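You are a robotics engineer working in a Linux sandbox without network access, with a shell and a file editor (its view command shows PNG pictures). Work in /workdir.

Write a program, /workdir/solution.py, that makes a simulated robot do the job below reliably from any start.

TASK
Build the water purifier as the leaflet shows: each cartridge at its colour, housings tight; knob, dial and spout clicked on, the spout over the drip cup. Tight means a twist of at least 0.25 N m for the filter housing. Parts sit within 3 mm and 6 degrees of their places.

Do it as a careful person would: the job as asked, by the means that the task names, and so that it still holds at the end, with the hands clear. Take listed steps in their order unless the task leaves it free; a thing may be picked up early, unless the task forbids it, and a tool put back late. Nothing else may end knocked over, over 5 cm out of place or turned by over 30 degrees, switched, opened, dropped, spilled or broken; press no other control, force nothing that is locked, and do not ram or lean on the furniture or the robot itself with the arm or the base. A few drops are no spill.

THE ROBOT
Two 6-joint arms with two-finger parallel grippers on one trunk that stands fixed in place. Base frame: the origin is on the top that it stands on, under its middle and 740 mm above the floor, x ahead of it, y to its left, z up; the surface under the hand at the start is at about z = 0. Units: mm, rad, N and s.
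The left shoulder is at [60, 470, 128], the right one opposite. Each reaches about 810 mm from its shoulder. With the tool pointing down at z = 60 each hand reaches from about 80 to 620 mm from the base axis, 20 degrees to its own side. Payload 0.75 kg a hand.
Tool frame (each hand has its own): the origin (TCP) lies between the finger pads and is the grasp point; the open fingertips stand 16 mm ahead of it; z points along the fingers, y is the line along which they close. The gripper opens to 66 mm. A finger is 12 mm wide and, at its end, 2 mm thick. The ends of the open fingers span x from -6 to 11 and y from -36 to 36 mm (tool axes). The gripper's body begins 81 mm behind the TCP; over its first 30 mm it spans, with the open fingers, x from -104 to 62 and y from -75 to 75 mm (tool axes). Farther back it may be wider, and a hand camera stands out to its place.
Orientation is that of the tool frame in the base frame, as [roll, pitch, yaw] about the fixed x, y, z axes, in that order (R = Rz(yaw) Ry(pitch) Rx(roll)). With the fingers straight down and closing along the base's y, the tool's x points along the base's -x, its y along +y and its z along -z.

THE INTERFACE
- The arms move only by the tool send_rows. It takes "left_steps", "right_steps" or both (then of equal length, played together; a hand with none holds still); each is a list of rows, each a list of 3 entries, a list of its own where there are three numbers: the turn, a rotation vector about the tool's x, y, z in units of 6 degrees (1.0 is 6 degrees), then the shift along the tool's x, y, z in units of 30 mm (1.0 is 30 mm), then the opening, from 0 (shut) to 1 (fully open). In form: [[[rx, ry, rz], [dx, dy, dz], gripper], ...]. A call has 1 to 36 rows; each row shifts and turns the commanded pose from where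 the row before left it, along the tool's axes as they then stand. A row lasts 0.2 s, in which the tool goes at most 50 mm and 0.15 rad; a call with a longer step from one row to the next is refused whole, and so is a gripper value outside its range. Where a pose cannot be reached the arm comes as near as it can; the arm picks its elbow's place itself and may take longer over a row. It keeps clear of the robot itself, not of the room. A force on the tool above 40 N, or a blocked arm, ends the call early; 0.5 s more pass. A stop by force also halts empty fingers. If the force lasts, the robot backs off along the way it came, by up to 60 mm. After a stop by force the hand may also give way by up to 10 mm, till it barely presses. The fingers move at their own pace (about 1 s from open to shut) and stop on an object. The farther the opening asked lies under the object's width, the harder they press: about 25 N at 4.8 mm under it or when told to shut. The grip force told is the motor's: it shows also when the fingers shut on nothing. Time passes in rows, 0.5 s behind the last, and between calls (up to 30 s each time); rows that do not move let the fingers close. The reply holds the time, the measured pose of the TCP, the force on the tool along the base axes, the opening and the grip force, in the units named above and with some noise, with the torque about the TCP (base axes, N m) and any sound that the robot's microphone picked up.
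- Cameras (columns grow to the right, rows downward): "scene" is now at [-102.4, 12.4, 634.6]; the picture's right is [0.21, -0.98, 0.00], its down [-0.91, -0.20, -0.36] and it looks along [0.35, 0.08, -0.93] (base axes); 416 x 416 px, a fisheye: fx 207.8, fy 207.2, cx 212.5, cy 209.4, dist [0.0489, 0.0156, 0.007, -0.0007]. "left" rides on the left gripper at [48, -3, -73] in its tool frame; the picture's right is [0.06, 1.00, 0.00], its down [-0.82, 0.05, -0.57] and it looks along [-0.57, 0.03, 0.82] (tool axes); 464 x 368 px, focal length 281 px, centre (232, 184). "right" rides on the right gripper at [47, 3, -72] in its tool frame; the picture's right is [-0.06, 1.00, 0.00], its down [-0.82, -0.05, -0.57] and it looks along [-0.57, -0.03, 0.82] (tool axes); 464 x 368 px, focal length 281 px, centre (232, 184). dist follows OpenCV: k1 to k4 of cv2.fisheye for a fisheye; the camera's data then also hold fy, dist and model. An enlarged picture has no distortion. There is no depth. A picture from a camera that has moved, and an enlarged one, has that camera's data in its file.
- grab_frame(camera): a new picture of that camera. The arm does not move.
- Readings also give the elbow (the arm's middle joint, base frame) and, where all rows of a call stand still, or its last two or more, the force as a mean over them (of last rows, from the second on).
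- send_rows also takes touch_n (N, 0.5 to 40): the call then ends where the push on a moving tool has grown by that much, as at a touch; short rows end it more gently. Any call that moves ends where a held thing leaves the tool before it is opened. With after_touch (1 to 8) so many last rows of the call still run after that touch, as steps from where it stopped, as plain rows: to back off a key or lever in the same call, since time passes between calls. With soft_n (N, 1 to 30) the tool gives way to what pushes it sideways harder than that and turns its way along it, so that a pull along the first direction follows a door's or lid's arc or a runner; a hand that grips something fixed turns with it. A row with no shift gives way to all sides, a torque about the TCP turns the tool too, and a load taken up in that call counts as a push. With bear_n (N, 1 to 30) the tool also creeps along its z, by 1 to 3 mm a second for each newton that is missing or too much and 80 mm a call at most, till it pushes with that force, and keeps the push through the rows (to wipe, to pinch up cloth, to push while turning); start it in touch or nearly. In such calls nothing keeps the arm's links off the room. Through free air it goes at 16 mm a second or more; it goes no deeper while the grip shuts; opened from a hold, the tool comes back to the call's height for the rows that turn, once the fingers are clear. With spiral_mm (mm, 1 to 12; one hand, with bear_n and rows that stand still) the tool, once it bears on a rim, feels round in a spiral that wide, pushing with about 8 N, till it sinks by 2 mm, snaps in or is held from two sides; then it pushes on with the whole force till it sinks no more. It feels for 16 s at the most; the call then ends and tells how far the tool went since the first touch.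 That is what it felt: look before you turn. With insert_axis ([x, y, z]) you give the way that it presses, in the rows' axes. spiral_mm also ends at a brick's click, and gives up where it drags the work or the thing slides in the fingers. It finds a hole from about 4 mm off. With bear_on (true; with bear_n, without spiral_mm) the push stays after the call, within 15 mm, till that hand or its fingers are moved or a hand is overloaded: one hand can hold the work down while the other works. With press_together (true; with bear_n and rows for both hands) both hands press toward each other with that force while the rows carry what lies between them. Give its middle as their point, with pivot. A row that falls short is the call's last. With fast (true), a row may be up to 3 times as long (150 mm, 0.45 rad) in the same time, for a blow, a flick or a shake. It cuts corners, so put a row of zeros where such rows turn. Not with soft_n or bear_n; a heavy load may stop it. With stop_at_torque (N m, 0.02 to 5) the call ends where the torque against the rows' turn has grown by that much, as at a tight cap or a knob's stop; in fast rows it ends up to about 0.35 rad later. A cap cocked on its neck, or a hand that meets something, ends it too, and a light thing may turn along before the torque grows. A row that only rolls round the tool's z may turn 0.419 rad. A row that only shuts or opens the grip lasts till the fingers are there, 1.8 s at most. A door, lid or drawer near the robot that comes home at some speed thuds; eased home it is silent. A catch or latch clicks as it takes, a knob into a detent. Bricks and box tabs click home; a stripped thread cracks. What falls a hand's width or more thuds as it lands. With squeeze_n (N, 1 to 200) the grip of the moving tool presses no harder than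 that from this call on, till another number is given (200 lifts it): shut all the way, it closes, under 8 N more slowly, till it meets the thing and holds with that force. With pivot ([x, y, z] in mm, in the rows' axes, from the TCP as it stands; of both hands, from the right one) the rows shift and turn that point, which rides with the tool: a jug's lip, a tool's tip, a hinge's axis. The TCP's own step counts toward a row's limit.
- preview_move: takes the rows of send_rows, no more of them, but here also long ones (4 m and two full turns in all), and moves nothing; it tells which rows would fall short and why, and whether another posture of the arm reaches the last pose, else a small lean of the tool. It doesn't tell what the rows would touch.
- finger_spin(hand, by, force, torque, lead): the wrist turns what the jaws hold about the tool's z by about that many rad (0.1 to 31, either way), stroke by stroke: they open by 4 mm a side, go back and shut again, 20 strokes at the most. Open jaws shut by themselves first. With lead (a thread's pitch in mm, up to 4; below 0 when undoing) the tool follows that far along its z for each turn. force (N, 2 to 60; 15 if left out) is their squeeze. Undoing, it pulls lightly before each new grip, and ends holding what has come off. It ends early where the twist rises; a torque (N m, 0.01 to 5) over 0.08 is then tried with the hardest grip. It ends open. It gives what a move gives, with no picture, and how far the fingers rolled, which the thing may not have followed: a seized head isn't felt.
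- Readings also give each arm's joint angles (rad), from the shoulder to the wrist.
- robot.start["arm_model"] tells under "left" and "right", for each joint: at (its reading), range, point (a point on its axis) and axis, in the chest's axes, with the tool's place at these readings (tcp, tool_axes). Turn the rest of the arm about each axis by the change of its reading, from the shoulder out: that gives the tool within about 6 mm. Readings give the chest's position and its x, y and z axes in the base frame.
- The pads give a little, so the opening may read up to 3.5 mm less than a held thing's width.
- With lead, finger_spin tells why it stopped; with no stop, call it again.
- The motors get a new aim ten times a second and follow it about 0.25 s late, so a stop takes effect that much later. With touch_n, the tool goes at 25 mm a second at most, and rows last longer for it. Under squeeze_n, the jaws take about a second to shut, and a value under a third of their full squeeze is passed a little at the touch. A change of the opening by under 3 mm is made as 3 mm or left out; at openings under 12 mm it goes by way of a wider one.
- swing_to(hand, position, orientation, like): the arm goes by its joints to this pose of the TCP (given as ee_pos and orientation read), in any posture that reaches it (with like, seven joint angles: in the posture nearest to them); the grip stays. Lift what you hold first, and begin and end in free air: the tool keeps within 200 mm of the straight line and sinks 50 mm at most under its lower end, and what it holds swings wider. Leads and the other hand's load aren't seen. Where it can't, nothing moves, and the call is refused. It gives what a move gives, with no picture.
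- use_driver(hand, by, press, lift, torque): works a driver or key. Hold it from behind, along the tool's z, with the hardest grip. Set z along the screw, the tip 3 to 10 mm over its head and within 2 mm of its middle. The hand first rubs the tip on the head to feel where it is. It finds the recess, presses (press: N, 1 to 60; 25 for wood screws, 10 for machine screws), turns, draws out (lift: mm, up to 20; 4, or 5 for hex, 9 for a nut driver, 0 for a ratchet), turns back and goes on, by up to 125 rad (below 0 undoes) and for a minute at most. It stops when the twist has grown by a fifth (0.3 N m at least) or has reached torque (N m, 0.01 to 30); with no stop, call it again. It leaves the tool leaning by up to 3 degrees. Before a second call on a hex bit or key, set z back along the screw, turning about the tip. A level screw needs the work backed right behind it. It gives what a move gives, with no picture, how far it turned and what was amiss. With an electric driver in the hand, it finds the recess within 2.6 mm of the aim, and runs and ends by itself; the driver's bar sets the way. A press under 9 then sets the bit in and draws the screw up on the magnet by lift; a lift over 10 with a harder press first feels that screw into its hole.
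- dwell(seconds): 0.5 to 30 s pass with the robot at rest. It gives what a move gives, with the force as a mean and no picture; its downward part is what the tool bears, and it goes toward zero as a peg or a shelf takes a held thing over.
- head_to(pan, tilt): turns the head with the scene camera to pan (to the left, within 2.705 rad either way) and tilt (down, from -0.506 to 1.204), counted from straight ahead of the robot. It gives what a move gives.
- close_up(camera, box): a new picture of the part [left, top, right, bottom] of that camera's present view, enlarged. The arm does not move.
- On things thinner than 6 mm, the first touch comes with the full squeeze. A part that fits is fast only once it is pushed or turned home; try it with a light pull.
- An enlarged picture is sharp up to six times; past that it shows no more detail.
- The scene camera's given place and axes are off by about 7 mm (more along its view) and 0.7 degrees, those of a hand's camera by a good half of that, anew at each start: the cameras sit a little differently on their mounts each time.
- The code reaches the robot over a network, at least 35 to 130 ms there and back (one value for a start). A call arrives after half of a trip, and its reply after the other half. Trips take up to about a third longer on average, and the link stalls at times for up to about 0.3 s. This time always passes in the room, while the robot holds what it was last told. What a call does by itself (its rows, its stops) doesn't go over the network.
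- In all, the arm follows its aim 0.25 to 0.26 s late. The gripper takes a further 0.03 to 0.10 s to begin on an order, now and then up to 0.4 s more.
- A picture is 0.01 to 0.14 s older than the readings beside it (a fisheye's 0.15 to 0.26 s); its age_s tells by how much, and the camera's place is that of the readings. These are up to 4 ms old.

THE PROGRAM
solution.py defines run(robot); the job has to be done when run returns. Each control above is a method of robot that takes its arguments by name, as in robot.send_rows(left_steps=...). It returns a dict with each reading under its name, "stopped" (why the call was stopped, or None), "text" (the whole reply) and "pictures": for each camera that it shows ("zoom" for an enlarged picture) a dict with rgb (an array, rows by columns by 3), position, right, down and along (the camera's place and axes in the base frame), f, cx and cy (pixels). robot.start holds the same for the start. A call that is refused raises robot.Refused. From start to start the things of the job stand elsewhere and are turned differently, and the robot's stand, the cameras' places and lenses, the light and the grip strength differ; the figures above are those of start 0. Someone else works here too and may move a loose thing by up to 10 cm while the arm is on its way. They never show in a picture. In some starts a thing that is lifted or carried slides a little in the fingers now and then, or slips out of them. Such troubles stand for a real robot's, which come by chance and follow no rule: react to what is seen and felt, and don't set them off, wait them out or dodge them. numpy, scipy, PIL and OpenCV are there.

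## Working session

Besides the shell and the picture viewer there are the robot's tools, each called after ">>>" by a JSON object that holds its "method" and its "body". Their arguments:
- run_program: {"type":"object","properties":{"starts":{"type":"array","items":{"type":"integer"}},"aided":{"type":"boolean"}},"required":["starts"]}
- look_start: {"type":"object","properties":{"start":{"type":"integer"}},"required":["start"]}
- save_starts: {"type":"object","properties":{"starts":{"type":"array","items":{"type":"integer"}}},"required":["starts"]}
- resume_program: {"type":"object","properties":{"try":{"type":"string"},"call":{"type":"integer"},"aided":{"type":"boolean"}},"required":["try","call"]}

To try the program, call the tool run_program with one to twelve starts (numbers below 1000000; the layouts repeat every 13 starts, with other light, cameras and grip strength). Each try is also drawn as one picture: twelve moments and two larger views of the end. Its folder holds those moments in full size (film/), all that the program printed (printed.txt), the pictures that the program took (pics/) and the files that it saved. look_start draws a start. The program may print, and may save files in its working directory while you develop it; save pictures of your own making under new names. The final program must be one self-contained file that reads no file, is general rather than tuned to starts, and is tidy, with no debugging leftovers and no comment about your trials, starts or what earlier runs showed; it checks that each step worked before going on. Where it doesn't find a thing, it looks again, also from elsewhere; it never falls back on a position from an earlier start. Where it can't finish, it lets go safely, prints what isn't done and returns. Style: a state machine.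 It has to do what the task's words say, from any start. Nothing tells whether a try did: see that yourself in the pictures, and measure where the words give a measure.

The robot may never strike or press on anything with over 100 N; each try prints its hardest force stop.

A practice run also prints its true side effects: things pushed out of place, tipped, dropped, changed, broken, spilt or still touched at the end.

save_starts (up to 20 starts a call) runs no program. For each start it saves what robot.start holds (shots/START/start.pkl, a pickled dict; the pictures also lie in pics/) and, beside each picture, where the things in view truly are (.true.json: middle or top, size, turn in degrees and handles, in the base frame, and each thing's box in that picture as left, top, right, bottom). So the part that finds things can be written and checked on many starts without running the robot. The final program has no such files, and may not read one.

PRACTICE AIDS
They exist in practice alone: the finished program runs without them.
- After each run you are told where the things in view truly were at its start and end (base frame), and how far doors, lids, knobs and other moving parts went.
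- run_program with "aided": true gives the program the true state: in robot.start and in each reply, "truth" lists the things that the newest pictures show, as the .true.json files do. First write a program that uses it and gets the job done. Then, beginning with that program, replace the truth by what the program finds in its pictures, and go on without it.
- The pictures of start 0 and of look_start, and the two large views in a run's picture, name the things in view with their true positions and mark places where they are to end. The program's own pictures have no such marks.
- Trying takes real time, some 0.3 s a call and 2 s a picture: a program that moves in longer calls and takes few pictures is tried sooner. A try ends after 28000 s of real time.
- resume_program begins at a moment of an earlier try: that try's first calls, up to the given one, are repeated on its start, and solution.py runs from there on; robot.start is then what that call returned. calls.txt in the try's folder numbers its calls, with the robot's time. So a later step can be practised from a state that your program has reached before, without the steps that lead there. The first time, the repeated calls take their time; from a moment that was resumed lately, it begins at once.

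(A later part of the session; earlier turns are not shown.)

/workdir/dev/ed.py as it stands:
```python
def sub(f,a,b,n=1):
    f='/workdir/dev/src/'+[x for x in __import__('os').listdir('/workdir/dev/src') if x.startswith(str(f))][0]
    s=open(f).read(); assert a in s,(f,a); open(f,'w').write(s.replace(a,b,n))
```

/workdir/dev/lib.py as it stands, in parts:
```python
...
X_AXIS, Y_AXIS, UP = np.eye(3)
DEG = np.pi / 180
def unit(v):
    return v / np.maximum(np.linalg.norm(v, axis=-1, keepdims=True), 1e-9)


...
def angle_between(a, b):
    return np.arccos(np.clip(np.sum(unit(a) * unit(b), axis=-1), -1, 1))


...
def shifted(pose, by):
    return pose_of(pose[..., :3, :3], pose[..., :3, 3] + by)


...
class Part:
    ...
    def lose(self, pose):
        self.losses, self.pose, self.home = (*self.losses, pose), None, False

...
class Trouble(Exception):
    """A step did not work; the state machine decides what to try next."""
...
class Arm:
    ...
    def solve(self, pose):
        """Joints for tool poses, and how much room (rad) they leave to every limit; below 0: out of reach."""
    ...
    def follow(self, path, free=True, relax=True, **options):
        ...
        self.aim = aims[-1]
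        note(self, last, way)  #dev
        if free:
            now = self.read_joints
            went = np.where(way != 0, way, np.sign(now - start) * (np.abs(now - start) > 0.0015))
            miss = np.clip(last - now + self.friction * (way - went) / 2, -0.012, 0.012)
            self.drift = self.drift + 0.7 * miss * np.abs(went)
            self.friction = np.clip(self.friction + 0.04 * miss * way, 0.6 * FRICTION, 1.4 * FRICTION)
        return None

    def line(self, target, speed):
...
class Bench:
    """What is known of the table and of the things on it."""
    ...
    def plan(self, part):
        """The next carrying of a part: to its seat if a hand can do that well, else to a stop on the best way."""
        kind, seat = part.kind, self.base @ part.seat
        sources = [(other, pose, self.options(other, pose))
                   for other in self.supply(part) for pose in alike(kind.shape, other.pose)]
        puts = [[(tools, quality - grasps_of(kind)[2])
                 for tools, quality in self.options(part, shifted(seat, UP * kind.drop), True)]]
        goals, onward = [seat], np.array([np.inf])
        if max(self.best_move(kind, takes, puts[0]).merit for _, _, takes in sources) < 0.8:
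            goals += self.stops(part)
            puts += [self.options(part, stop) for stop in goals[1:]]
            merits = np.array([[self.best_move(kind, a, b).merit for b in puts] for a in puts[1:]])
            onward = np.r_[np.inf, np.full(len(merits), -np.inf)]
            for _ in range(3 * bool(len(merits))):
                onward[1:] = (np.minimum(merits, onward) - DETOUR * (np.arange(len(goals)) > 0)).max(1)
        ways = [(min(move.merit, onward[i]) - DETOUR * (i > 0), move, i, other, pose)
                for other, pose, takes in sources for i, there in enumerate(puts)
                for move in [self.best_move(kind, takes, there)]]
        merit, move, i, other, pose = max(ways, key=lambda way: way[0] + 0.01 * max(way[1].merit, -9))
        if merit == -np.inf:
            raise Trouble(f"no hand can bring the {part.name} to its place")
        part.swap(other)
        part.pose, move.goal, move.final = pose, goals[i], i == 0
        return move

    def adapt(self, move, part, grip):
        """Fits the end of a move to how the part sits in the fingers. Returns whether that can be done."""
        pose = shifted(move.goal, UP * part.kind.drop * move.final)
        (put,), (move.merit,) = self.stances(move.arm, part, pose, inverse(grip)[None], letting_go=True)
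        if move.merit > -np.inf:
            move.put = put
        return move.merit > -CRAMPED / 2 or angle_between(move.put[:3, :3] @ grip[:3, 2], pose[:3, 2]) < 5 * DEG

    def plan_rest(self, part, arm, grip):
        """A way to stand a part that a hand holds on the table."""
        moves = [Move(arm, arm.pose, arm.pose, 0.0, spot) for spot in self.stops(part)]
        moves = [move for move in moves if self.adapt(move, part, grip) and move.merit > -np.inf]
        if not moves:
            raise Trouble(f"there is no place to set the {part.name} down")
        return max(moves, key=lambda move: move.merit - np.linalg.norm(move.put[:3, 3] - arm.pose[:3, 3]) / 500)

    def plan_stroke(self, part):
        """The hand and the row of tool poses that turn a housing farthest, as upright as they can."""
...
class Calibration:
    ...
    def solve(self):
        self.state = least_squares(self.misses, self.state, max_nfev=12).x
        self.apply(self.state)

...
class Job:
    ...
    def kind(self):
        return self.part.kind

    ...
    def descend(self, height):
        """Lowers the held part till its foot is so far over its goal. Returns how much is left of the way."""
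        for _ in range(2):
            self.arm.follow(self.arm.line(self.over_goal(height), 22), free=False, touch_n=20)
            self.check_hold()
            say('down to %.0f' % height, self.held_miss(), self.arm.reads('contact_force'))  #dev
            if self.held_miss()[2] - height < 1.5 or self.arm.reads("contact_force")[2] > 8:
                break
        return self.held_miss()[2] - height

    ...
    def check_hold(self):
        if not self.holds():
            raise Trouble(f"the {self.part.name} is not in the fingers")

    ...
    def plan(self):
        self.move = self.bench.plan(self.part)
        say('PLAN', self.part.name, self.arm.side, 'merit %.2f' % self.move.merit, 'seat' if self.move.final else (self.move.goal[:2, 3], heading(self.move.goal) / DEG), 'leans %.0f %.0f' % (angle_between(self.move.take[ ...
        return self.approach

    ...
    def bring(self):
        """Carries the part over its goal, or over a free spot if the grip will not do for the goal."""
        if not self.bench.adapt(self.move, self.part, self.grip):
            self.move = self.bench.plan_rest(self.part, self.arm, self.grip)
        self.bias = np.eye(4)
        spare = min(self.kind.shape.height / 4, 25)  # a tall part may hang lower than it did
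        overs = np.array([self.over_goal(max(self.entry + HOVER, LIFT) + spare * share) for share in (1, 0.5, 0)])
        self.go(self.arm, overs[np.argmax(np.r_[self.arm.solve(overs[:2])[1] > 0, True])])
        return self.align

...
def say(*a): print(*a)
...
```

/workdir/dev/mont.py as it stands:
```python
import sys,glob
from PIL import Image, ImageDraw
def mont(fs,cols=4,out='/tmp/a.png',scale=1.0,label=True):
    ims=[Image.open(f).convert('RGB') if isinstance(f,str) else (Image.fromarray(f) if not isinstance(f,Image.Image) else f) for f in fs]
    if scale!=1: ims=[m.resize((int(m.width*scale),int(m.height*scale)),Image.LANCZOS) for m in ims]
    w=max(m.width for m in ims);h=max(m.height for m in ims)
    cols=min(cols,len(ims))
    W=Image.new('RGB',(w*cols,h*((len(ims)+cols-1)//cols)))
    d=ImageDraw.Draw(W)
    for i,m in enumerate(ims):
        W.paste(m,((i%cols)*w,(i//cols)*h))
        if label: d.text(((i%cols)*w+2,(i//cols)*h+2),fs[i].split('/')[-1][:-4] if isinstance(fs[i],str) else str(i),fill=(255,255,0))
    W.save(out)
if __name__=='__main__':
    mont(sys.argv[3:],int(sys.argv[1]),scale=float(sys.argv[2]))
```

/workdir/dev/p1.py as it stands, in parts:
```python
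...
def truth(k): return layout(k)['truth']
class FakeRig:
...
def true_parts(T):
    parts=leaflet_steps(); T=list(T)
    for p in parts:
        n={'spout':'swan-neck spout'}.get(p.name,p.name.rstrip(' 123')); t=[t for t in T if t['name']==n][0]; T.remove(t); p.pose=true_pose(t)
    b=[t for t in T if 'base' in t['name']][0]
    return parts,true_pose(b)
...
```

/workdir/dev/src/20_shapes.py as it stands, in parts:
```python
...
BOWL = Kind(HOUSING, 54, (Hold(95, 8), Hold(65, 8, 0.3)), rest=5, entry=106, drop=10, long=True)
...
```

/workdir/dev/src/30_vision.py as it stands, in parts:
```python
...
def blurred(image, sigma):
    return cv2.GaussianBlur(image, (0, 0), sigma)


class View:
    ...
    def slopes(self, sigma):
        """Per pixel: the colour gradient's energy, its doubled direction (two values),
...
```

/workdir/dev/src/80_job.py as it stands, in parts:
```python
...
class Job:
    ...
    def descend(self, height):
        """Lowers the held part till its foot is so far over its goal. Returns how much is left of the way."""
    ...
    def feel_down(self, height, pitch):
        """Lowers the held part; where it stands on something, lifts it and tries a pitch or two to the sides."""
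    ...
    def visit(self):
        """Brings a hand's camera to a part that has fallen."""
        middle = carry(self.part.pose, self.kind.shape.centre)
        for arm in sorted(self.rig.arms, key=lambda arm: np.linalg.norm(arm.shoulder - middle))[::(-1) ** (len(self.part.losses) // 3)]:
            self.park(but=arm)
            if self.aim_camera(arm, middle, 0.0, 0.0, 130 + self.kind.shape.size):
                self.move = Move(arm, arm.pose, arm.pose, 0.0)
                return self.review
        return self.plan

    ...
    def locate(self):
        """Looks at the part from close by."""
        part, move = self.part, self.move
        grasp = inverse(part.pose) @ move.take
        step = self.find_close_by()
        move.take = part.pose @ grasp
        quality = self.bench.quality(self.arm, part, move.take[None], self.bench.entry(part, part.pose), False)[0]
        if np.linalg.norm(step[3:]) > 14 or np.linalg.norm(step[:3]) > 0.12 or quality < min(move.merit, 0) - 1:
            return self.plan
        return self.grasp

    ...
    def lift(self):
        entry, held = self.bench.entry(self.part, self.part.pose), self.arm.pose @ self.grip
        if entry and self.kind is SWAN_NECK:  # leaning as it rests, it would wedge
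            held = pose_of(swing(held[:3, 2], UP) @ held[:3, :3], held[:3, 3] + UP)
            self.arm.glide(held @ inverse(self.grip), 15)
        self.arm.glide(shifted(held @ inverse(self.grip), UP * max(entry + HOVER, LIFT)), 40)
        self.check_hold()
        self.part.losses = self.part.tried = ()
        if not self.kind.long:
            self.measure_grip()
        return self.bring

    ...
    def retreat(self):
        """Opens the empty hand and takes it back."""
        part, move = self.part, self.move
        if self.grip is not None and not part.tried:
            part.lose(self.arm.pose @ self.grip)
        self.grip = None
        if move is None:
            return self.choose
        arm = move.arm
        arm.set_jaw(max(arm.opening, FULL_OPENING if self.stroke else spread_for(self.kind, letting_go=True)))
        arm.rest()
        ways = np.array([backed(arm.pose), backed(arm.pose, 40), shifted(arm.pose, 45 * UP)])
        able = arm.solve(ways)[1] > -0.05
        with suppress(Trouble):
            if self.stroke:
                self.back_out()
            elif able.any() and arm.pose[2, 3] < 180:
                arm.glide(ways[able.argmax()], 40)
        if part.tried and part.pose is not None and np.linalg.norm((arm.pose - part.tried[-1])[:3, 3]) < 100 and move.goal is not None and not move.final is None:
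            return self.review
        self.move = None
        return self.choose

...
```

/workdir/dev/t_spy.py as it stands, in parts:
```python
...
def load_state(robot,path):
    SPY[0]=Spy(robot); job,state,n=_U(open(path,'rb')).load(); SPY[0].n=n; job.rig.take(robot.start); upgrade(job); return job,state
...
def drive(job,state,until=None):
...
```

```bash
cd /workdir/dev; cat t_spy.py; cat build.py; cat x.py; cat d1.py; cat p1.py | head -60
```

```text
import pickle, time, sys, os, io, traceback
LOG=open('log.txt','w',buffering=1)
TXT=open('texts.txt','w',buffering=1)
SAGF=open('sag.txt','w',buffering=1)
np.set_printoptions(precision=2,suppress=True,linewidth=220)
def say(*a):
    print(*a,file=LOG); print('#',*a,file=TXT)
def note(arm,last,way):
    print(arm.side,arm.jaw,*np.round(np.r_[arm.aim,arm.read_joints,last,way,arm.drift,arm.friction,arm.reads('contact_force')],5),file=SAGF)
class Spy:
    def __init__(s,robot,n=0): s.r=robot; s.n=n; s.start=robot.start; s.Refused=robot.Refused; s.truth=robot.start.get('truth'); s.known={}
    def __getattr__(s,name):
        fn=getattr(s.r,name)
        def call(**kw):
            try: r=fn(**kw)
            except s.Refused as e:
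                say('REFUSED',name,e); raise
            s.n+=1
            if r.get('truth'):
                s.truth=r['truth']
                for t in s.truth:
                    if 'base' in t['name']: s.known['base']=t
            short={k:(len(v) if k.endswith('steps') else np.round(v,2).tolist() if isinstance(v,(list,float)) else v) for k,v in kw.items()}
            text=r['text'] if name not in('grab_frame','close_up') else ''
            keep=[l for l in text.split('\n') if not l.startswith(('left_','right_','chest','head pan','t:'))]
            print(s.n,name,short,r.get('t'),'|'.join(keep),file=TXT)
            if r.get('stopped') or 'heard:' in text or 'out of reach' in text: print('   !',s.n,r.get('stopped'),[l[:150] for l in keep if 'heard' in l or 'out of reach' in l],file=LOG)
            return r
        return call
SPY=[None]
def show(tag,view,items,scale=1.25):
    im=cv2.resize((255*(np.clip(view.rgb,0,255)/255)**.8).astype('u1'),None,fx=scale,fy=scale,interpolation=cv2.INTER_CUBIC)
    for shape,pose in items:
        e=shape.edges(carry(inverse(pose),view.eye)); P=carry(pose,e[:,:3]); u=view.project(P)[0]
        for a,w,ok in zip(u,e[:,9],view.shows(P)):
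            if ok: cv2.circle(im,tuple(((a*scale-.5)*8).astype(int).tolist()),5,(255,0,0) if w>.9 else (0,255,0),-1,cv2.LINE_AA,3)
    cv2.imwrite('v%04d_%s.jpg'%(SPY[0].n,tag),im[...,::-1])
    with open('w%04d_%s.pkl'%(SPY[0].n,tag),'wb') as f: pickle.dump((cv2.imencode('.png',view.rgb.clip(0,255).astype('u1'))[1],view.f,view.centre,view.pose,np.packbits(view.free>.5),SPY[0].truth),f)
def show_bench(scan):
    b=scan.bench
    show('bench',scan.view,[(BASE,b.base)]+list(b.stands.items())+[(p.kind.shape,p.pose) for p in b.parts if p.pose is not None and not p.home],1.0)
    bad=[(p.name,None if p.pose is None else versus(None,p.pose,p,b)) for p in b.parts if not p.home and (p.pose is None or SPY[0].truth and np.linalg.norm(versus(None,p.pose,p,b)[:3])>10)]
    if bad: say('BENCH off',bad)
def _shared():
    d={k:v for k,v in globals().items() if isinstance(v,(Kind,Lathe,SwanNeck,Slab,PurifierBase))}
    d.update({k:globals()[k] for k in 'WHITE PALE GREY BLACK BLUE CLEAR ORANGE WOOD CHROME MIRROR'.split()}); return d
class _P(pickle.Pickler):
    def persistent_id(s,o):
        if isinstance(o,Spy): return 'robot'
        if isinstance(o,View): return 'view'
        if isinstance(o,(Kind,Lathe,SwanNeck,Slab,PurifierBase,tuple)):
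            for k,v in s.shared.items():
                if v is o: return k
        if isinstance(o,type) and globals().get(o.__name__) is o and o.__module__==Job.__module__: return o.__name__
class _U(pickle.Unpickler):
    def persistent_load(s,k): return SPY[0] if k=='robot' else None if k=='view' else globals()[k]
def save_state(job,state):
    r=job.rig.reading; job.rig.reading={k:v for k,v in r.items() if k not in('pictures','truth')}
    with open('s%04d_%s.pkl'%(SPY[0].n,state),'wb') as f: p=_P(f); p.shared=_shared(); p.dump((job,state,SPY[0].n))
    job.rig.reading=r
def upgrade(job):
    for a in job.rig.arms:
        if not hasattr(a,'drift'): a.drift,a.friction=np.zeros(6),FRICTION
def load_state(robot,path):
    SPY[0]=Spy(robot); job,state,n=_U(open(path,'rb')).load(); SPY[0].n=n; job.rig.take(robot.start); upgrade(job); return job,state
def true_pose(t):
    c=np.array(t['centre'],float); yaw=t['yaw']*DEG
    if 'swan' in t['name']:
        R=turn(2,yaw-np.pi/2)@turn(1,t['tilt']*DEG); return pose_of(R,c-R@[31,0,62.5])
    if t['tilt']>45:
        R=turn(2,yaw)@turn(1,t['tilt']*DEG); return pose_of(R,c-R[:,2]*t['size'][2]/2)
    return pose_of(turn(2,yaw),[*c[:2],t['foot_top_z'][0]])
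def true_name(part): return {'spout':'swan-neck spout'}.get(part.name,part.name.rstrip(' 123'))
def versus(job,pose,part=None,bench=None):
    """own estimate of the middle minus the true one (in the calibrated frame), own tilt, true tilt"""
    part=part or job.part; bench=bench or job.bench
    T=[t for t in SPY[0].truth or [] if t['name']==true_name(part)]
    if not T or 'base' not in SPY[0].known: return np.full(5,np.nan)
    fix=bench.base@inverse(true_pose(SPY[0].known['base']))
    mine=carry(pose,[31,0,62.5] if part.kind is SWAN_NECK else part.kind.shape.centre)
    t=min(T,key=lambda t:np.linalg.norm(carry(fix,t['centre'])-mine))
    return np.r_[mine-carry(fix,t['centre']),angle_between(pose[:3,2],UP)/DEG,t['tilt']].round(1)
def truth_of(name):
    T=SPY[0].truth or []; b=SPY[0].known.get('base')
    if not b: return ''
    B=inverse(true_pose(b))
    return ' ; '.join('%s z%s tilt %s yaw %d'%(carry(B,t['centre'])[:2].round(),t['foot_top_z'],t['tilt'],t['yaw']-b['yaw']) for t in T if name==t['name'] and np.all(np.abs(carry(B,t['centre'])[:2])<(170,80)))+' base %s %s'%(b['centre'],b['yaw'])
def drive(job,state,until=None):
    state=getattr(job,state); t0=time.time()
    while state:
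        name=state.__name__
        if name not in('choose','screw','release'): save_state(job,name)
        if until and until(job,name): return
        if os.path.exists('/workdir/dev/STOP'): return
        say('--',SPY[0].n,name,round(job.rig.reading['t']),'real',round(time.time()-t0))
        part=job.part
        try: state=state()
        except (Trouble,SPY[0].Refused) as e:
            say('TROUBLE',name,e); state=job.recover(e)
        except Exception:
            say('CRASH',traceback.format_exc()); raise
        if name in('inspect','leave_housing'): say('TRUTH',part.name,truth_of(true_name(part)))
def run(robot):
    SPY[0]=Spy(robot); job=Job(SPY[0]); k=int(os.getcwd().split('start')[-1])
    if 1000<=k<2000:
        drive(job,'orient',lambda job,name:name=='choose')
        for p in job.bench.parts[:13]:
            p.done=True
            if p.kind in(BOWL,DRIP_CUP): job.bench.fixtures.insert(0,cylinder(29,0,144 if p.kind is BOWL else 51,(job.bench.base@p.seat)[:2,3]))
        return drive(job,'choose')
    drive(job,'orient')
import glob,sys,re
src=''.join(open(f).read() for f in sorted(glob.glob('/workdir/dev/src/*.py')))
open('/workdir/dev/lib.py','w').write(src+'\ndef say(*a): print(*a)\ndef show(*a): pass\ndef note(*a): pass\ndef versus(*a): pass\ndef show_bench(*a): pass\n')
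if sys.argv[1:]==['final']:
    src=''.join(l for l in src.splitlines(True) if not l.rstrip().endswith('#dev'))
    open('/workdir/solution.py','w').write(src.rstrip()+'\n')
elif len(sys.argv)>1:
    open('/workdir/solution.py','w').write(src.rstrip()+'\n'+''.join('\n\n'+open(f).read() for f in sys.argv[1:]))
import resource,sys,tracemalloc
from p1 import *
import lib
lib.say=lambda *a:0
m=lambda t:print(t,resource.getrusage(resource.RUSAGE_SELF).ru_maxrss//1024,'MB; traced peak',tracemalloc.get_traced_memory()[1]>>20,flush=True) or tracemalloc.reset_peak()
tracemalloc.start()
m('import')
rig=FakeRig(st); k=1
v=layout(k)['scene']; tp,B=true_parts(truth(k)); m('load')
f=find_base(v); m('find_base')
fb=fit_shape([v],BASE,B,[.002,.002,.03,6,6,.5],8); bench=Bench(rig.arms,level(fb.pose)); sc=Scan(v,bench); m('scan')
bench.fixtures+=sc.find_leaflet(); sc.find_base(); m('leaflet')
for s in (RING_BOARD,PEG_BLOCK): sc.find_stand(s); m('stand')
for p in sorted(bench.parts,key=lambda part: (part.kind is not FILTER, -part.kind.shape.size)): sc.find_part(p); m(p.name)
for i in (0,3,6,14): bench.plan(bench.parts[i]); m('plan%d'%i)
from p1 import *
import lib
V='-v' in sys.argv
if not V: lib.say=lambda *a:0
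rig=FakeRig(st)
for k in [int(a) for a in sys.argv[1:] if a!='-v']:
    v=layout(k)['scene']; tp,B=true_parts(truth(k)); t0=time.time()
    fb=fit_shape([v],BASE,B,[.002,.002,.03,6,6,.5],8); bench=Bench(rig.arms,level(fb.pose)); sc=Scan(v,bench)
    bench.fixtures+=sc.find_leaflet(); sc.find_base(); t1=time.time(); sc.find_loose_things(); t2=time.time()
    out=[]; fix=bench.base@inverse(B)
    for q in tp: q.pose=fix@q.pose
    for p in bench.parts:
        if p.pose is None: out.append(p.name+' NONE'); continue
        c=[q for q in tp if q.name.rstrip(' 123')==p.name.rstrip(' 123')]; q=min(c,key=lambda q:np.linalg.norm(carry(q.pose,q.kind.shape.centre)-carry(p.pose,p.kind.shape.centre)))
        e=np.linalg.norm(carry(q.pose,q.kind.shape.centre)-carry(p.pose,p.kind.shape.centre)); a=angle_between(q.pose[:3,2],p.pose[:3,2])/DEG if p.kind.shape.round else np.linalg.norm(step_between(q.pose,p.pose)[:3])/DEG
        s=sc.judge(p.kind.shape,p.colour,p.pose,bench.solids(p))[0]
        out.append('%d'%(s*100)+('' if e<8 and a<6 else '(%s e%.0f a%.0f)'%(p.name,e,a)))
    L=bench.fixtures[-1]
    print(k,'base%.2f'%fb.found,len(bench.stands),'leaf',carry(L.pose,(-75,0,-157))[:2].round(),round(L.half[1]),' '.join(out),'t %.0f %.0f'%(t1-t0,t2-t1),flush=True)
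from v1 import *
st=pickle.load(open('/workdir/shots/0/start.pkl','rb'))
def layout(k): return load(k) if k in (0,3,8) else load(k+13,'013')
def truth(k): return layout(k)['truth']
class FakeRig:
    def __init__(s,start): s.reading=start; s.arms=[Arm(s,'left'),Arm(s,'right')]
def true_pose(t):
    c=np.array(t['centre'],float); yaw=t['yaw']*DEG
    if 'spout' in t['name'] and 'swan' in t['name']:
        R=turn(2,yaw-np.pi/2)@turn(1,t['tilt']*DEG); return pose_of(R,c-R@[31,0,62.5])
    if t['tilt']>45:
        R=turn(2,yaw)@turn(1,t['tilt']*DEG); return pose_of(R,c-R[:,2]*t['size'][2]/2)
    return pose_of(turn(2,yaw),[*c[:2],t['foot_top_z'][0]])
def true_parts(T):
    parts=leaflet_steps(); T=list(T)
    for p in parts:
        n={'spout':'swan-neck spout'}.get(p.name,p.name.rstrip(' 123')); t=[t for t in T if t['name']==n][0]; T.remove(t); p.pose=true_pose(t)
    b=[t for t in T if 'base' in t['name']][0]
    return parts,true_pose(b)
if __name__=='__main__':
  rig=FakeRig(st)
  for k in map(int,sys.argv[1:]):
    parts,B=true_parts(truth(k)); out=[]; t0=time.time()
    for p in parts:
        solids=[s.placed(B) for s in BASE.solids]+[s for o in parts if o is not p for s in o.solids]
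        G,lean=grasps_of(p.kind); best=(-9,); info=''
        for a in rig.arms:
            A=stances(a,p.kind,p.pose,G,45 if p.kind is SWAN_NECK else 25,solids)[1]; C=stances(a,p.kind,B@p.seat,G,p.kind.entry+10,solids)[1]
            q=np.minimum(A,C)+.2*np.maximum(A,C)-.6*lean; i=q.argmax(); info+=a.side[0]+'%d/%d'%((A>-9).sum(),(C>-9).sum())
            if q[i]>best[0]: best=(q[i],a.side[0],lean[i]/DEG,min(A[i],C[i]))
        out.append(p.name.split()[-1 if p.name[-1] not in '123e' or 'grille' in p.name else 0][:2]+':'+('%s%d(%.1f)'%best[1:] if best[0]>-9 else '['+info+']')); p.pose=B@p.seat
    print(k,' '.join(out),round(time.time()-t0),flush=True)
```

```bash
cd /workdir/dev; cat > e.py <<'EOF'
from ed import sub
sub(80,'''        part, move = self.part, self.move
        if self.grip is not None and not part.tried:
            part.lose(self.arm.pose @ self.grip)
        self.grip = None
        if move is None:
            return self.choose
        arm = move.arm
''','''        missed = self.grip is not None and bool(self.part.tried)
        if self.grip is not None and not missed:
            self.part.lose(self.arm.pose @ self.grip)
        self.grip = None
        if self.move is None:
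            return self.choose
        arm = self.arm
''')
sub(80,'''        if part.tried and part.pose is not None and np.linalg.norm((arm.pose - part.tried[-1])[:3, 3]) < 100 and move.goal is not None and not move.final is None:
            return self.review
        self.move = None
''','''        if missed:
            return self.review
        self.move = self.stroke = None
''')
sub(80,'''        self.check_hold()
        self.part.losses = self.part.tried = ()
        if not self.kind.long:''','''        self.check_hold()
        if not self.kind.long:''')
sub(80,'''        if not self.bench.adapt(self.move, self.part, self.grip):
            self.move = self.bench.plan_rest(self.part, self.arm, self.grip)
        self.bias''','''        self.part.losses = self.part.tried = ()
        if not self.bench.adapt(self.move, self.part, self.grip):
            self.move = self.bench.plan_rest(self.part, self.arm, self.grip)
        self.bias''')
sub(80,'''        for arm in sorted(self.rig.arms, key=lambda arm: np.linalg.norm(arm.shoulder - middle))[::(-1) ** (len(self.part.losses) // 3)]:
''','''        arms = sorted(self.rig.arms, key=lambda arm: np.linalg.norm(arm.shoulder - middle))
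        for arm in arms[::-1] if len(self.part.losses) % 4 == 3 else arms:
''')
sub(80,'''        self.move = self.bench.plan(self.part)
        say('PLAN\'''','''        self.move = self.bench.plan(self.part)
        if self.move is None:
            if self.part.pose is not None:  # it may have been mistaken
                self.part.lose(self.part.pose)
            raise Trouble(f"no hand can bring the {self.part.name} to its place")
        say('PLAN\'''')
sub(55,'''            raise Trouble(f"no hand can bring the {part.name} to its place")
''','''            return None
''')
sub(55,'''else to a stop on the best way."""''','''else to a stop on the best way.
        None if there is no way."""''')
EOF
python3 e.py && sed -i 's/sc.judge(p.kind.shape,p.colour,/sc.judge(p.kind.shape,sc.coloured(p.colour),/' d1.py && python3 build.py t_spy.py && python3 undef.py; cat > dr.py <<'EOF'
from p1 import *
import lib
lib.say=lambda *a:0
rig=FakeRig(st)
for k in range(13):
    parts,B=true_parts(truth(k)); bench=Bench(rig.arms,B); out=[]
    for p,q in zip(bench.parts,parts): p.pose=q.pose
    for p in bench.parts[:6]: p.pose=B@p.seat; p.home=True
    for p in bench.parts[6:9]:
        p.pose=shifted(B@p.seat,10*UP); p.home=True; t0=time.time()
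        try:
            a,s=bench.plan_stroke(p); top=(B@p.seat)[:3,3]
            rad=unit((top-a.shoulder)*(1,1,0))
            out.append('%s n%d z%.0f in%.0f door%.0f out%+.0f room%.2f t%.0f'%(a.side[0],len(s.tools),s.tools[0,2,3],angle_between(s.tools[0,:3,2],-UP)/DEG,s.door/DEG,np.arcsin(s.outside[:3,2]@rad)/DEG,a.solve(s.outside)[1],time.time()-t0))
        except Trouble as e: out.append('FAIL')
        p.pose=B@p.seat
    print(k,' | '.join(out),flush=True)
EOF
python3 dr.py; python3 x.py
```

```text
unused ['io', 'load_state', 'run', 'sys', 'wrap']
0 r n37 z140 in0 door0 out+0 room0.22 t0 | r n37 z140 in0 door0 out+0 room0.30 t0 | l n37 z140 in0 door0 out+0 room0.09 t0
1 r n37 z140 in0 door0 out+0 room0.08 t0 | r n37 z140 in0 door0 out+0 room0.14 t0 | l n37 z140 in0 door0 out+0 room0.10 t0
2 l n37 z140 in0 door0 out+0 room0.30 t0 | l n37 z140 in0 door0 out+0 room0.28 t0 | r n37 z140 in0 door7 out+0 room0.34 t0
3 l n37 z140 in0 door0 out+0 room0.19 t0 | l n17 z140 in4 door45 out+1 room0.01 t0 | l n37 z140 in0 door7 out+0 room0.35 t0
4 r n37 z104 in0 door7 out+16 room0.29 t0 | l n37 z140 in0 door0 out+0 room0.33 t0 | r n37 z140 in0 door0 out+0 room0.32 t0
5 r n17 z128 in8 door7 out+13 room0.27 t0 | l n15 z128 in8 door7 out+14 room0.31 t0 | r n37 z140 in0 door0 out+0 room0.26 t0
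6 r n17 z116 in8 door7 out+14 room0.25 t0 | l n37 z140 in0 door0 out+0 room0.33 t0 | r n37 z140 in0 door0 out+0 room0.28 t0
7 l n37 z140 in0 door7 out+8 room0.22 t0 | r n37 z128 in0 door7 out+8 room0.25 t0 | r n37 z140 in0 door0 out+0 room0.11 t0
8 l n37 z140 in0 door7 out+0 room0.23 t0 | l n37 z140 in0 door7 out+8 room0.31 t0 | l n37 z140 in0 door0 out+0 room0.08 t0
9 l n37 z140 in0 door7 out+0 room0.22 t0 | r n37 z140 in0 door0 out+0 room0.07 t0 | l n37 z128 in0 door7 out+8 room0.25 t0
10 l n37 z140 in0 door0 out+0 room0.28 t0 | l n37 z140 in0 door0 out+0 room0.11 t0 | l n37 z140 in0 door0 out+0 room0.29 t0
11 l n37 z140 in0 door7 out+8 room0.26 t0 | l n37 z140 in0 door7 out+0 room0.38 t0 | r n37 z140 in0 door0 out+0 room0.25 t0
12 r n37 z140 in0 door7 out+0 room0.35 t0 | r n37 z140 in0 door7 out+0 room0.34 t0 | l n37 z128 in0 door7 out+8 room0.26 t0
import 121 MB; traced peak 0
load 157 MB; traced peak 35
find_base 226 MB; traced peak 99
scan 227 MB; traced peak 67
leaflet 278 MB; traced peak 142
stand 321 MB; traced peak 187
stand 321 MB; traced peak 159
sediment cartridge 365 MB; traced peak 229
carbon cartridge 365 MB; traced peak 190
membrane cartridge 365 MB; traced peak 189
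spout 365 MB; traced peak 182
filter housing 2 396 MB; traced peak 246
filter housing 1 396 MB; traced peak 230
filter housing 3 396 MB; traced peak 215
sealing ring 1 396 MB; traced peak 190
sealing ring 2 396 MB; traced peak 190
sealing ring 3 396 MB; traced peak 190
drip cup 396 MB; traced peak 191
drip grille 396 MB; traced peak 191
month dial 396 MB; traced peak 190
spout collar 396 MB; traced peak 192
flow knob 396 MB; traced peak 190
plan0 396 MB; traced peak 182
plan3 396 MB; traced peak 183
plan6 396 MB; traced peak 185
plan14 396 MB; traced peak 180
```

```bash
cd /workdir/dev; cat > e.py <<'EOF'
from ed import sub
sub(30,'''        if sigma not in self.cache:
            soft = blurred(self.rgb, sigma)
            gx, gy = (cv2.Sobel(soft, -1, 1 - i, i, scale=1 / 8) for i in (0, 1))
            xx, yy, xy = (gx * gx).mean(2), (gy * gy).mean(2), (gx * gy).mean(2)
            grain = 5 * np.percentile((xx + yy)[self.free > 0][::7], 35) + (0.35 / sigma) ** 2
            self.cache[sigma] = (np.dstack([xx + yy, xx - yy, 2 * xy]) * self.free[..., None],
                                 np.dstack([gx.mean(2), gy.mean(2), soft.mean(2)]), grain)
        return self.cache[sigma]
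''','''        soft = blurred(self.rgb, sigma)
        gx, gy = (cv2.Sobel(soft, -1, 1 - i, i, scale=1 / 8) for i in (0, 1))
        xx, yy, xy = (gx * gx).mean(2), (gy * gy).mean(2), (gx * gy).mean(2)
        grain = 5 * np.percentile((xx + yy)[self.free > 0][::7], 35) + (0.35 / sigma) ** 2
        return (np.dstack([xx + yy, xx - yy, 2 * xy]) * self.free[..., None],
                np.dstack([gx.mean(2), gy.mean(2), soft.mean(2)]), grain)

    def fine_slopes(self):
        if "fine" not in self.cache:
            self.cache["fine"] = self.slopes(1.0)
        return self.cache["fine"]
''')
sub(30,'''        if (sigma, 0) not in self.cache:
            energy, bright, grain = self.slopes(sigma)
            scale = energy[..., :1] + grain
            self.cache[sigma, 0] = np.dstack([energy[..., 1:] / scale,
                                              bright[..., :2] / np.sqrt(scale) * self.free[..., None]])
        return self.cache[sigma, 0]
''','''        if sigma not in self.cache:
            energy, bright, grain = self.slopes(sigma)
            scale = energy[..., :1] + np.float32(grain)
            self.cache[sigma] = np.dstack([energy[..., 1:] / scale,
                                           bright[..., :2] / np.sqrt(scale) * self.free[..., None]])
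        return self.cache[sigma]
''')
sub(30,"view.slopes(1.0)\n    step","view.fine_slopes()\n    step")
EOF
python3 e.py && python3 build.py t_spy.py && python3 x.py | tail -3; python3 d1.py 0 1 2 3 4 5 6 & python3 d1.py 7 8 9 10 11 12; wait
```

```text
plan3 318 MB; traced peak 113
plan6 318 MB; traced peak 115
plan14 318 MB; traced peak 110
7 base0.87 2 leaf [570.  72.] 218 92 93 92 99 98 93 84 79 66 91 92 70 92 71 82 t 0 12
0 base0.89 2 leaf [570.  73.] 218 94 90 91 98 98(carbon cartridge e9 a1) 98 81 71 67 89 92 77 94 72 75 t 0 14
8 base0.90 2 leaf [511.  -1.] 216 93 88 90 99 98(carbon cartridge e9 a1) 96 80 72 67(filter housing 3 e8 a1) 89 89 85 91 76 72 t 0 14
1 base0.86 2 leaf [573.   3.] 218 95 93 92 98 98 96 88 68 57 87 89 83 92 69 58 t 1 13
9 base0.86 2 leaf [560. -26.] 218 94 95 93 97 98 97 86 75 67 89 93 62 86 72 53 t 0 13
2 base0.89 2 leaf [503. -29.] 217 95 92 91 98 98 92 84 67 66 86 80 79 83 65 56 t 0 14
10 base0.89 2 leaf [555.  84.] 216 90 91 90 98 98 93 81 61 54 89 92 67 84 73 77 t 0 12
3 base0.88 2 leaf [570.  95.] 217 94 92 93 94 98 95 84 72 60 89 93 73 81 71 68 t 0 13
11 base0.89 2 leaf [508.  27.] 216 94 94 95 98 98 95 70 69 68 91 89 81 92 77 67 t 0 12
4 base0.89 2 leaf [508.  75.] 218 93 93 92 94 98 99 87 73 66 85 90 70 91 75 70 t 0 12
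12 base0.85 2 leaf [ 562. -121.] 218 96 94 92 98 98 94 71 62 72 88 94 73 91 75 55 t 0 12
5 base0.89 2 leaf [544.   9.] 217 95 93 94 97 99 93 81 70 70 88 87 73 95 78 69 t 1 14
6 base0.89 2 leaf [555. -60.] 218 94 94 93 95 98 97 76 75 69 87 93 82 76 75 61 t 0 12
```

```bash
cd /workdir/dev; cat > e.py <<'EOF'
from ed import sub
sub(80,'''        if entered > lowest:
            self.descend(lowest) if kind.clicks or kind is BOWL else self.feel_down(lowest, 1.5)
''','''        if kind is BOWL or kind.clicks:
            if entered > lowest and self.descend(lowest) > 10:
                raise Trouble(f"the {self.part.name} jams on its way down")
        elif entered > lowest:
            self.feel_down(lowest, 1.5)
''')
EOF
python3 e.py; cd ../runs; for k in 58 61; do echo == $k; grep -v 'search\|^left\|^right\|^head\|seek\|^screw\|^twist' 043_start$k/log.txt | grep -n -B6 -A2 'does not sit right' | cut -c1-160 | head -30; done; ls ../dev/e[0-9]*.py; cat ../dev/e_path.py
```

```text
== 58
40-grip 1.00/1.00 vis 0.51 [-0.02 -0.04  0.52 -0.44  0.28  0.22] opening 4.4 truth [ 0.3 -0.7 -0.3  0.4  0. ] before [-0.4 -0.4 -0.2  0.4  0. ]
41--- 114 hook_ring 235 real 814
42-hook -0.26149417521377477 [ 0.62 -0.27 13.55] [-3.0, 8.8, -2.6] side [-0.72 -0.69  0.  ]
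43--- 122 release 252 real 842
44--- 124 inspect 256 real 847
45-sight sealing ring 2 found 1.00/1.00 vis 0.47 [-11.42   1.18   0.06   0.31  -0.61   7.7 ] truth [ 0.2 -0.9 -0.7 11.4 12. ]
46:TROUBLE inspect the sealing ring 2 does not sit right
47-TRUTH sealing ring 2 [-114.   34.] z[26.0, 31.0] tilt 0 yaw -7 ; [-31.  35.] z[27.0, 46.0] tilt 12 yaw -24 base [387.0, -44.0, 28.0] -82.0
48--- 126 retreat 256 real 850
== 61
40-grip 0.97/0.97 vis 0.54 [-0.19  0.2   0.2  -0.21  0.13  0.07] opening 4.6 truth [-0.3  0.6 -0.8  0.3  0. ] before [-0.6  0.8 -0.9  0.3  0. ]
41--- 111 hook_ring 254 real 816
42-hook -0.0715569633137342 [-0.15  0.42 11.74] [2.2, 4.3, -1.0] side [-0.88 -0.48  0.  ]
43--- 116 release 267 real 833
44--- 118 inspect 271 real 837
45-sight sealing ring 2 found 0.95/0.95 vis 0.50 [-8.21  9.38  0.    0.3  -0.4   7.65] truth [ 0.3  0.4 -1.1 12.5 13. ]
46:TROUBLE inspect the sealing ring 2 does not sit right
47-TRUTH sealing ring 2 [-115.   33.] z[26.0, 31.0] tilt 0 yaw -106 ; [-31.  35.] z[27.0, 48.0] tilt 13 yaw -126 base [327.0, -36.0, 28.0] 3.0
48--- 120 retreat 271 real 840
../dev/e1.py
../dev/e2.py
../dev/e3.py
../dev/e4.py
../dev/e5.py
../dev/e6.py
../dev/e7.py
PATH='/workdir/runs/039_start44/s0081_hook_ring.pkl'
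```

```bash
cd /workdir/dev; cat > e_path.py <<'EOF'
import glob as _g
def resume_path():
    return open('/workdir/dev/RESUME').read().split()
EOF
cat > e8.py <<'EOF'
def run(robot):
    k=os.getcwd().split('start')[-1]
    path,n=[(l.split()[0],int(l.split()[1])) for l in open('/workdir/dev/RESUME') if '_start%s/'%k in l][0]
    job,state=load_state(robot,path)
    if not isinstance(job.stroke,Stroke): job.stroke=None
    drive(job,state,lambda job,name:name=='choose' and sum(p.done for p in job.bench.parts)>=n)
EOF
echo "/workdir/runs/043_start58/s0124_inspect.pkl 2
/workdir/runs/043_start61/s0118_inspect.pkl 2" > RESUME; python3 build.py t_spy.py e8.py; cd ../runs; grep -v 'search\|^left\|^right\|^head\|seek\|^screw\|^twist' 043_start54/log.txt | grep -n -A14 'PLAN drip grille' | cut -c1-170 | head -60
```

```text
355:PLAN drip grille right merit 1.26 seat leans 24 24 from [157.98 110.62  -0.01] truth [-0.3 -1.1 -0.5  0.   0. ]
356--- 679 approach 1335 real 2594
357--- 681 locate 1347 real 2601
358-sight drip grille found 0.90/0.87 vis 1.00 [ 0.07  0.23 -0.   -1.19 -0.85 -1.89] truth [-1.5 -1.9 -2.4  0.2  0. ]
359--- 683 grasp 1347 real 2603
360-grasp err 0.4 opening 44.8 force 29.8 shift [-0.49  0.05 -0.  ]
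361--- 688 lift 1357 real 2612
362-grip 0.86/0.91 vis 0.77 [-0.15 -0.56  0.1   0.27  0.57 -0.63] opening 44.8 truth [-1.  -2.2 -1.3  0.5  0. ] before [-1.3 -1.5 -1.8  0.3  0. ]
363--- 691 bring 1360 real 2617
364--- 692 align 1365 real 2623
365-base found 0.84 vis 0.27 [ 0.12 -0.09  0.16  0.35 -0.8  -0.27] sd [0.13 0.15 0.24]
366-grip 0.80/0.83 vis 0.77 [-0.14  0.32  0.02 -0.58 -0.53 -0.08] opening 44.8 truth [ 0.4  0.1 -0.2  0.8  1. ] before [-0.  -0.4 -0.5  0.4  1. ]
367--- 695 insert 1365 real 2627
368-centred 0.1 [-0.1   0.   10.06]
369-down to -1 [0.71 2.55 2.57] [-1.3, -2.1, 3.3]
--
388:PLAN drip grille right merit 1.97 seat leans 6 0 from [ 252.59 -122.86   43.53] truth [ 0.2  1.1 -2.   6.5  8. ]
389--- 734 approach 1414 real 2732
390--- 736 locate 1426 real 2740
391-sight drip grille found 0.98/1.00 vis 0.71 [-0.64  0.8   0.05  0.07 -1.91  0.8 ] truth [ 0.3 -0.8 -1.2  7.5  8. ]
392--- 738 grasp 1426 real 2742
393-grasp err 0.9 opening 52.8 force 29.9 shift [-0.08  0.08 -0.22]
394-TROUBLE grasp the drip grille is not in the fingers
395--- 746 retreat 1439 real 2756
396--- 749 choose 1444 real 2764
397--- 749 survey 1444 real 2764
398-BENCH off [('drip grille', array([-10.6,   1.9,  21.1,  99.4,   8. ]))]
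399--- 758 review 1451 real 2787
400--- 758 plan 1451 real 2787
401:PLAN drip grille right merit 0.58 seat leans 58 48 from [ 237.92 -121.15   71.88] truth [-10.6   1.9  21.1  99.4   8. ]
402--- 758 approach 1451 real 2787
403--- 760 locate 1468 real 2797
404-sight drip grille found 0.24/0.22 vis 0.84 [-1.58  9.73  0.73 11.7   8.29 -2.8 ] truth [  1.   10.2  17.6 108.8   8. ]
405-TROUBLE locate the drip grille is not where it was
406--- 762 retreat 1468 real 2801
407--- 765 choose 1474 real 2805
408--- 765 survey 1474 real 2805
409-BENCH off [('drip grille', array([-5.9,  0.3, 11.8, 14.6,  8. ]))]
410--- 774 review 1478 real 2826
411--- 774 plan 1478 real 2826
412:PLAN drip grille right merit 1.94 seat leans 2 16 from [ 246.32 -124.24   57.48] truth [-5.9  0.3 11.8 14.6  8. ]
413--- 774 approach 1478 real 2826
414--- 776 locate 1494 real 2836
415-sight drip grille found 0.88/0.86 vis 0.94 [  6.51  -1.11   0.56   6.23  -0.12 -12.27] truth [ 0.3 -0.3 -0.3  9.3  8. ]
416--- 778 grasp 1494 real 2838
417-grasp err 0.8 opening 51.6 force 30.5 shift [0.22 1.34 0.15]
418-TROUBLE grasp the drip grille is not in the fingers
419--- 781 retreat 1503 real 2848
420--- 784 choose 1507 real 2855
421--- 784 survey 1507 real 2855
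422-BENCH off [('drip grille', array([ -4.2,   0.2,  12.6, 158.9,   8. ]))]
423--- 793 review 1511 real 2877
424--- 793 plan 1511 real 2877
425-TROUBLE plan no hand can bring the drip grille to its place
426--- 793 retreat 1511 real 2878
```

>>> {"method": "resume_program", "body": {"try": "043_start58", "call": 124, "aided": true}}

```text
start 58: the program ran to its end; ended at 358 s after 87 calls; force stops 0; side effects: none; picture: runs/044_start58/film.png
truly, at the start (base frame, mm): purifier base middle [387.0, -44.0, 28.0], turned -82.0 degrees; sealing ring middle [392.0, 214.0, 17.0], turned -85.0 degrees; sediment cartridge middle [337.0, -382.0, 48.0], turned 146.0 degrees; sealing ring middle [384.0, 304.0, 17.0], turned -85.0 degrees; carbon cartridge middle [254.0, -598.0, 48.0], turned -47.0 degrees; membrane cartridge middle [273.0, -380.0, 48.0], turned -94.0 degrees; spout collar middle [174.0, 41.0, 5.0], turned 81.0 degrees; drip cup middle [565.0, -440.0, 11.0], turned -61.0 degrees; drip grille middle [177.0, 168.0, 5.0], turned 68.0 degrees; filter housing middle [535.0, -332.0, 29.0], turned -180.0 degrees; filter housing middle [419.0, -380.0, 29.0], turned 82.0 degrees; filter housing middle [365.0, -561.0, 29.0], turned 51.0 degrees; swan-neck spout middle [228.0, -272.0, 73.0], turned -85.0 degrees; flow knob middle [197.0, -358.0, 10.0], turned 136.0 degrees; month dial middle [217.0, -85.0, 7.0], turned 123.0 degrees; peg block middle [250.0, -270.0, 14.0], turned -84.0 degrees
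truly, at the end (base frame, mm): purifier base middle [387.0, -44.0, 28.0], turned -82.0 degrees; sealing ring middle [405.0, 74.0, 29.0], turned -89.0 degrees; sediment cartridge middle [337.0, -382.0, 48.0], turned 146.0 degrees; sealing ring middle [417.0, -9.0, 29.0], turned -106.0 degrees; carbon cartridge middle [254.0, -598.0, 48.0], turned -47.0 degrees; sealing ring middle [376.0, 393.0, 17.0], turned -85.0 degrees; membrane cartridge middle [273.0, -380.0, 48.0], turned -94.0 degrees; spout collar middle [174.0, 41.0, 5.0], turned 81.0 degrees; drip grille middle [177.0, 168.0, 5.0], turned 68.0 degrees; filter housing middle [535.0, -332.0, 29.0], turned -180.0 degrees; filter housing middle [419.0, -380.0, 29.0], turned 82.0 degrees; swan-neck spout middle [228.0, -272.0, 73.0], turned -85.0 degrees; flow knob middle [197.0, -358.0, 10.0], turned 136.0 degrees; month dial middle [217.0, -85.0, 7.0], turned 123.0 degrees; leaflet middle [649.0, -61.0, 133.0], turned -91.0 degrees; peg block middle [250.0, -270.0, 14.0], turned -84.0 degrees
setback: the sealing ring 2 does not sit right
setback: no hand can bring the sealing ring 2 to its place
setback: a straight move leaves the arm's reach
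setback: no hand can bring the sealing ring 2 to its place
```

```bash
cd /workdir/runs; grep -v 'search\|^left\|^right\|^head\|seek\|^screw\|^twist' 044_start58/log.txt | cut -c1-170 | head -70; ls 044_start58/v*
```

```text
-- 124 inspect 256 real 0
sight sealing ring 2 found 1.00/1.00 vis 0.47 [-11.7    1.35   0.21   0.09  -0.45   7.75] truth [ 0.  -0.7 -0.7 11.7 12. ]
TRUTH sealing ring 2 [-114.   34.] z[26.0, 31.0] tilt 0 yaw -7 ; [-31.  35.] z[27.0, 46.0] tilt 12 yaw -24 base [387.0, -44.0, 28.0] -82.0
-- 126 tamp 256 real 2
-- 132 inspect 266 real 8
sight sealing ring 2 found 1.00/1.00 vis 0.35 [ 9.95  6.49  0.28  0.06 -0.09  7.51] truth [ 0.2 -0.3 -0.9 11.9 12. ]
TRUTH sealing ring 2 [-114.   34.] z[26.0, 31.0] tilt 0 yaw -7 ; [-30.  35.] z[26.0, 47.0] tilt 12 yaw -28 base [387.0, -44.0, 28.0] -82.0
-- 134 tamp 266 real 10
-- 140 inspect 277 real 16
sight sealing ring 2 found 1.00/1.00 vis 0.13 [-8.64  7.01  1.2   1.43 -5.11 -0.14] truth [ 1.6 -5.5 -7.5 11.1  9. ]
TROUBLE inspect the sealing ring 2 does not sit right
TRUTH sealing ring 2 [-114.   34.] z[26.0, 31.0] tilt 0 yaw -7 ; [-31.  35.] z[27.0, 44.0] tilt 9 yaw -25 base [387.0, -44.0, 28.0] -82.0
-- 142 retreat 277 real 17
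-- 145 choose 282 real 20
-- 145 survey 282 real 20
BENCH off [('sealing ring 3', array([-33.1, 316.6, -12.5,   0. ,   0. ]))]
-- 154 plan 286 real 29
PLAN sealing ring 2 right merit -5.99 seat leans 24 31 from [414.25 -14.63  26.  ] truth [ 1.6 -5.5 -7.5 11.1  9. ]
-- 154 approach 286 real 32
-- 156 locate 298 real 36
sight sealing ring 2 found 1.00/1.00 vis 0.39 [ 1.46 -0.83 -0.12 -0.96  5.3   6.4 ] truth [ 0.6 -0.3 -1.1  9.4  9. ]
-- 158 plan 298 real 38
TROUBLE plan no hand can bring the sealing ring 2 to its place
-- 158 retreat 298 real 40
-- 158 choose 298 real 40
-- 158 survey 298 real 40
BENCH off [('sealing ring 2', array([-8.5, -0.2, 10.8,  9.5,  9. ])), ('sealing ring 3', array([-33.1, 316.6, -12.5,   0. ,   0. ]))]
-- 167 visit 306 real 53
-- 168 review 315 real 56
sight sealing ring 2 found 0.64/0.64 vis 0.55 [ 6.74 -2.25  2.61  8.46 -0.47 -6.36] truth [-0.1 -1.   4.5  3.5  9. ]
sight sealing ring 2 found 1.00/1.00 vis 0.30 [  0.86  -0.3   -0.03   9.18  -0.06 -11.92] truth [ 0.7 -0.3 -1.1  8.6  9. ]
-- 172 inspect 315 real 60
sight sealing ring 2 found 1.00/1.00 vis 0.30 [-6.52  5.81  0.13  0.03 -0.26  6.41] truth [ 0.6 -0.4 -1.1  8.7  9. ]
TRUTH sealing ring 2 [-114.   34.] z[26.0, 31.0] tilt 0 yaw -7 ; [-31.  35.] z[27.0, 44.0] tilt 9 yaw -25 base [387.0, -44.0, 28.0] -82.0
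-- 174 tamp 315 real 62
-- 179 inspect 327 real 68
sight sealing ring 2 found 1.00/1.00 vis 0.30 [-5.63 -5.27 -2.54  1.    0.18  3.71] truth [ 1.1  0.  -1.8  7.7  9. ]
TRUTH sealing ring 2 [-114.   34.] z[26.0, 31.0] tilt 0 yaw -7 ; [-31.  35.] z[25.0, 42.0] tilt 9 yaw -24 base [387.0, -44.0, 28.0] -82.0
-- 181 tamp 327 real 69
TROUBLE tamp a straight move leaves the arm's reach
-- 185 retreat 334 real 73
-- 187 choose 336 real 76
-- 187 survey 336 real 76
BENCH off [('sealing ring 3', array([-33.1, 316.6, -12.5,   0. ,   0. ]))]
-- 196 plan 341 real 85
TROUBLE plan no hand can bring the sealing ring 2 to its place
-- 196 retreat 341 real 88
-- 196 choose 341 real 88
-- 196 survey 341 real 88
BENCH off [('sealing ring 2', array([-8.4,  0.3, 12. ,  2.8,  0. ])), ('sealing ring 3', array([-33.1, 316.6, -12.5,   0. ,   0. ]))]
-- 204 visit 341 real 98
-- 205 review 356 real 101
sight sealing ring 2 found 0.51/0.51 vis 0.36 [  8.56 -30.3   -6.43   4.25  -5.66  -4.35] truth [-5.4 -5.7  7.2 34.1  0. ]
sight sealing ring 2 found 1.00/1.00 vis 0.24 [  0.48   2.45  -2.47   8.95  -0.34 -12.07] truth [ 0.7 -0.1 -0.1  0.4  0. ]
-- 209 inspect 356 real 105
sight sealing ring 2 found 1.00/1.00 vis 0.09 [ 0.68  0.92  0.    0.72 -0.26 -0.44] truth [ 1.1  0.3 -0.9  1.1  0. ]
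TRUTH sealing ring 2 [-114.   34.] z[26.0, 31.0] tilt 0 yaw -7 ; [-30.  35.] z[26.0, 31.0] tilt 0 yaw -24 base [387.0, -44.0, 28.0] -82.0
044_start58/v0126_sight.jpg
044_start58/v0134_sight.jpg
044_start58/v0142_sight.jpg
044_start58/v0154_bench.jpg
044_start58/v0158_sight.jpg
044_start58/v0167_bench.jpg
044_start58/v0170_sight.jpg
044_start58/v0172_sight.jpg
044_start58/v0174_sight.jpg
044_start58/v0181_sight.jpg
044_start58/v0196_bench.jpg
044_start58/v0204_bench.jpg
044_start58/v0207_sight.jpg
044_start58/v0209_sight.jpg
044_start58/v0211_sight.jpg
```

```bash
cd /workdir; python3 dev/mont.py 3 0.8 runs/044_start58/v0126_sight.jpg runs/044_start58/v0134_sight.jpg runs/044_start58/v0181_sight.jpg; sed -n 1,22p runs/044_start58/texts.txt | cut -c1-220
```

```text
# -- 124 inspect 256 real 0
125 grab_frame {'camera': 'left'} None 
126 close_up {'camera': 'left', 'box': [196, 14, 373, 154]} None 
#    seek 0.17 1.00 1.00 1.00 1.00 1.00 1.00 1.00 1.00 1.00 1.00
# sight sealing ring 2 found 1.00/1.00 vis 0.47 [-11.7    1.35   0.21   0.09  -0.45   7.75] truth [ 0.  -0.7 -0.7 11.7 12. ]
# TRUTH sealing ring 2 [-114.   34.] z[26.0, 31.0] tilt 0 yaw -7 ; [-31.  35.] z[27.0, 46.0] tilt 12 yaw -24 base [387.0, -44.0, 28.0] -82.0
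# -- 126 tamp 256 real 2
127 send_rows {'left_steps': 1, 'squeeze_n': 200} 257.7 left joints allow a turn about the tool's z of: [3.142, -2.967]
128 send_rows {'left_steps': 6} 259.5 left joints allow a turn about the tool's z of: [3.142, -2.967]
129 send_rows {'left_steps': 1} 260.4 left joints allow a turn about the tool's z of: [3.142, -2.967]
130 send_rows {'left_steps': 1} 261.2 left joints allow a turn about the tool's z of: [3.142, -2.967]
131 send_rows {'left_steps': 8, 'touch_n': 20} 263.7 left joints allow a turn about the tool's z of: [3.142, -2.967]
132 send_rows {'left_steps': 8} 266.2 left joints allow a turn about the tool's z of: [3.142, -2.793]
# -- 132 inspect 266 real 8
133 grab_frame {'camera': 'left'} None 
134 close_up {'camera': 'left', 'box': [197, 0, 385, 149]} None 
#    seek 0.30 0.54 0.53 0.54 0.58 0.61 1.00 0.98 0.83 0.59 0.64
# sight sealing ring 2 found 1.00/1.00 vis 0.35 [ 9.95  6.49  0.28  0.06 -0.09  7.51] truth [ 0.2 -0.3 -0.9 11.9 12. ]
# TRUTH sealing ring 2 [-114.   34.] z[26.0, 31.0] tilt 0 yaw -7 ; [-30.  35.] z[26.0, 47.0] tilt 12 yaw -28 base [387.0, -44.0, 28.0] -82.0
# -- 134 tamp 266 real 10
135 send_rows {'left_steps': 1, 'squeeze_n': 200} 267.9 left joints allow a turn about the tool's z of: [3.142, -2.793]
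136 send_rows {'left_steps': 7} 269.9 left joints allow a turn about the tool's z of: [2.967, -2.967]
```

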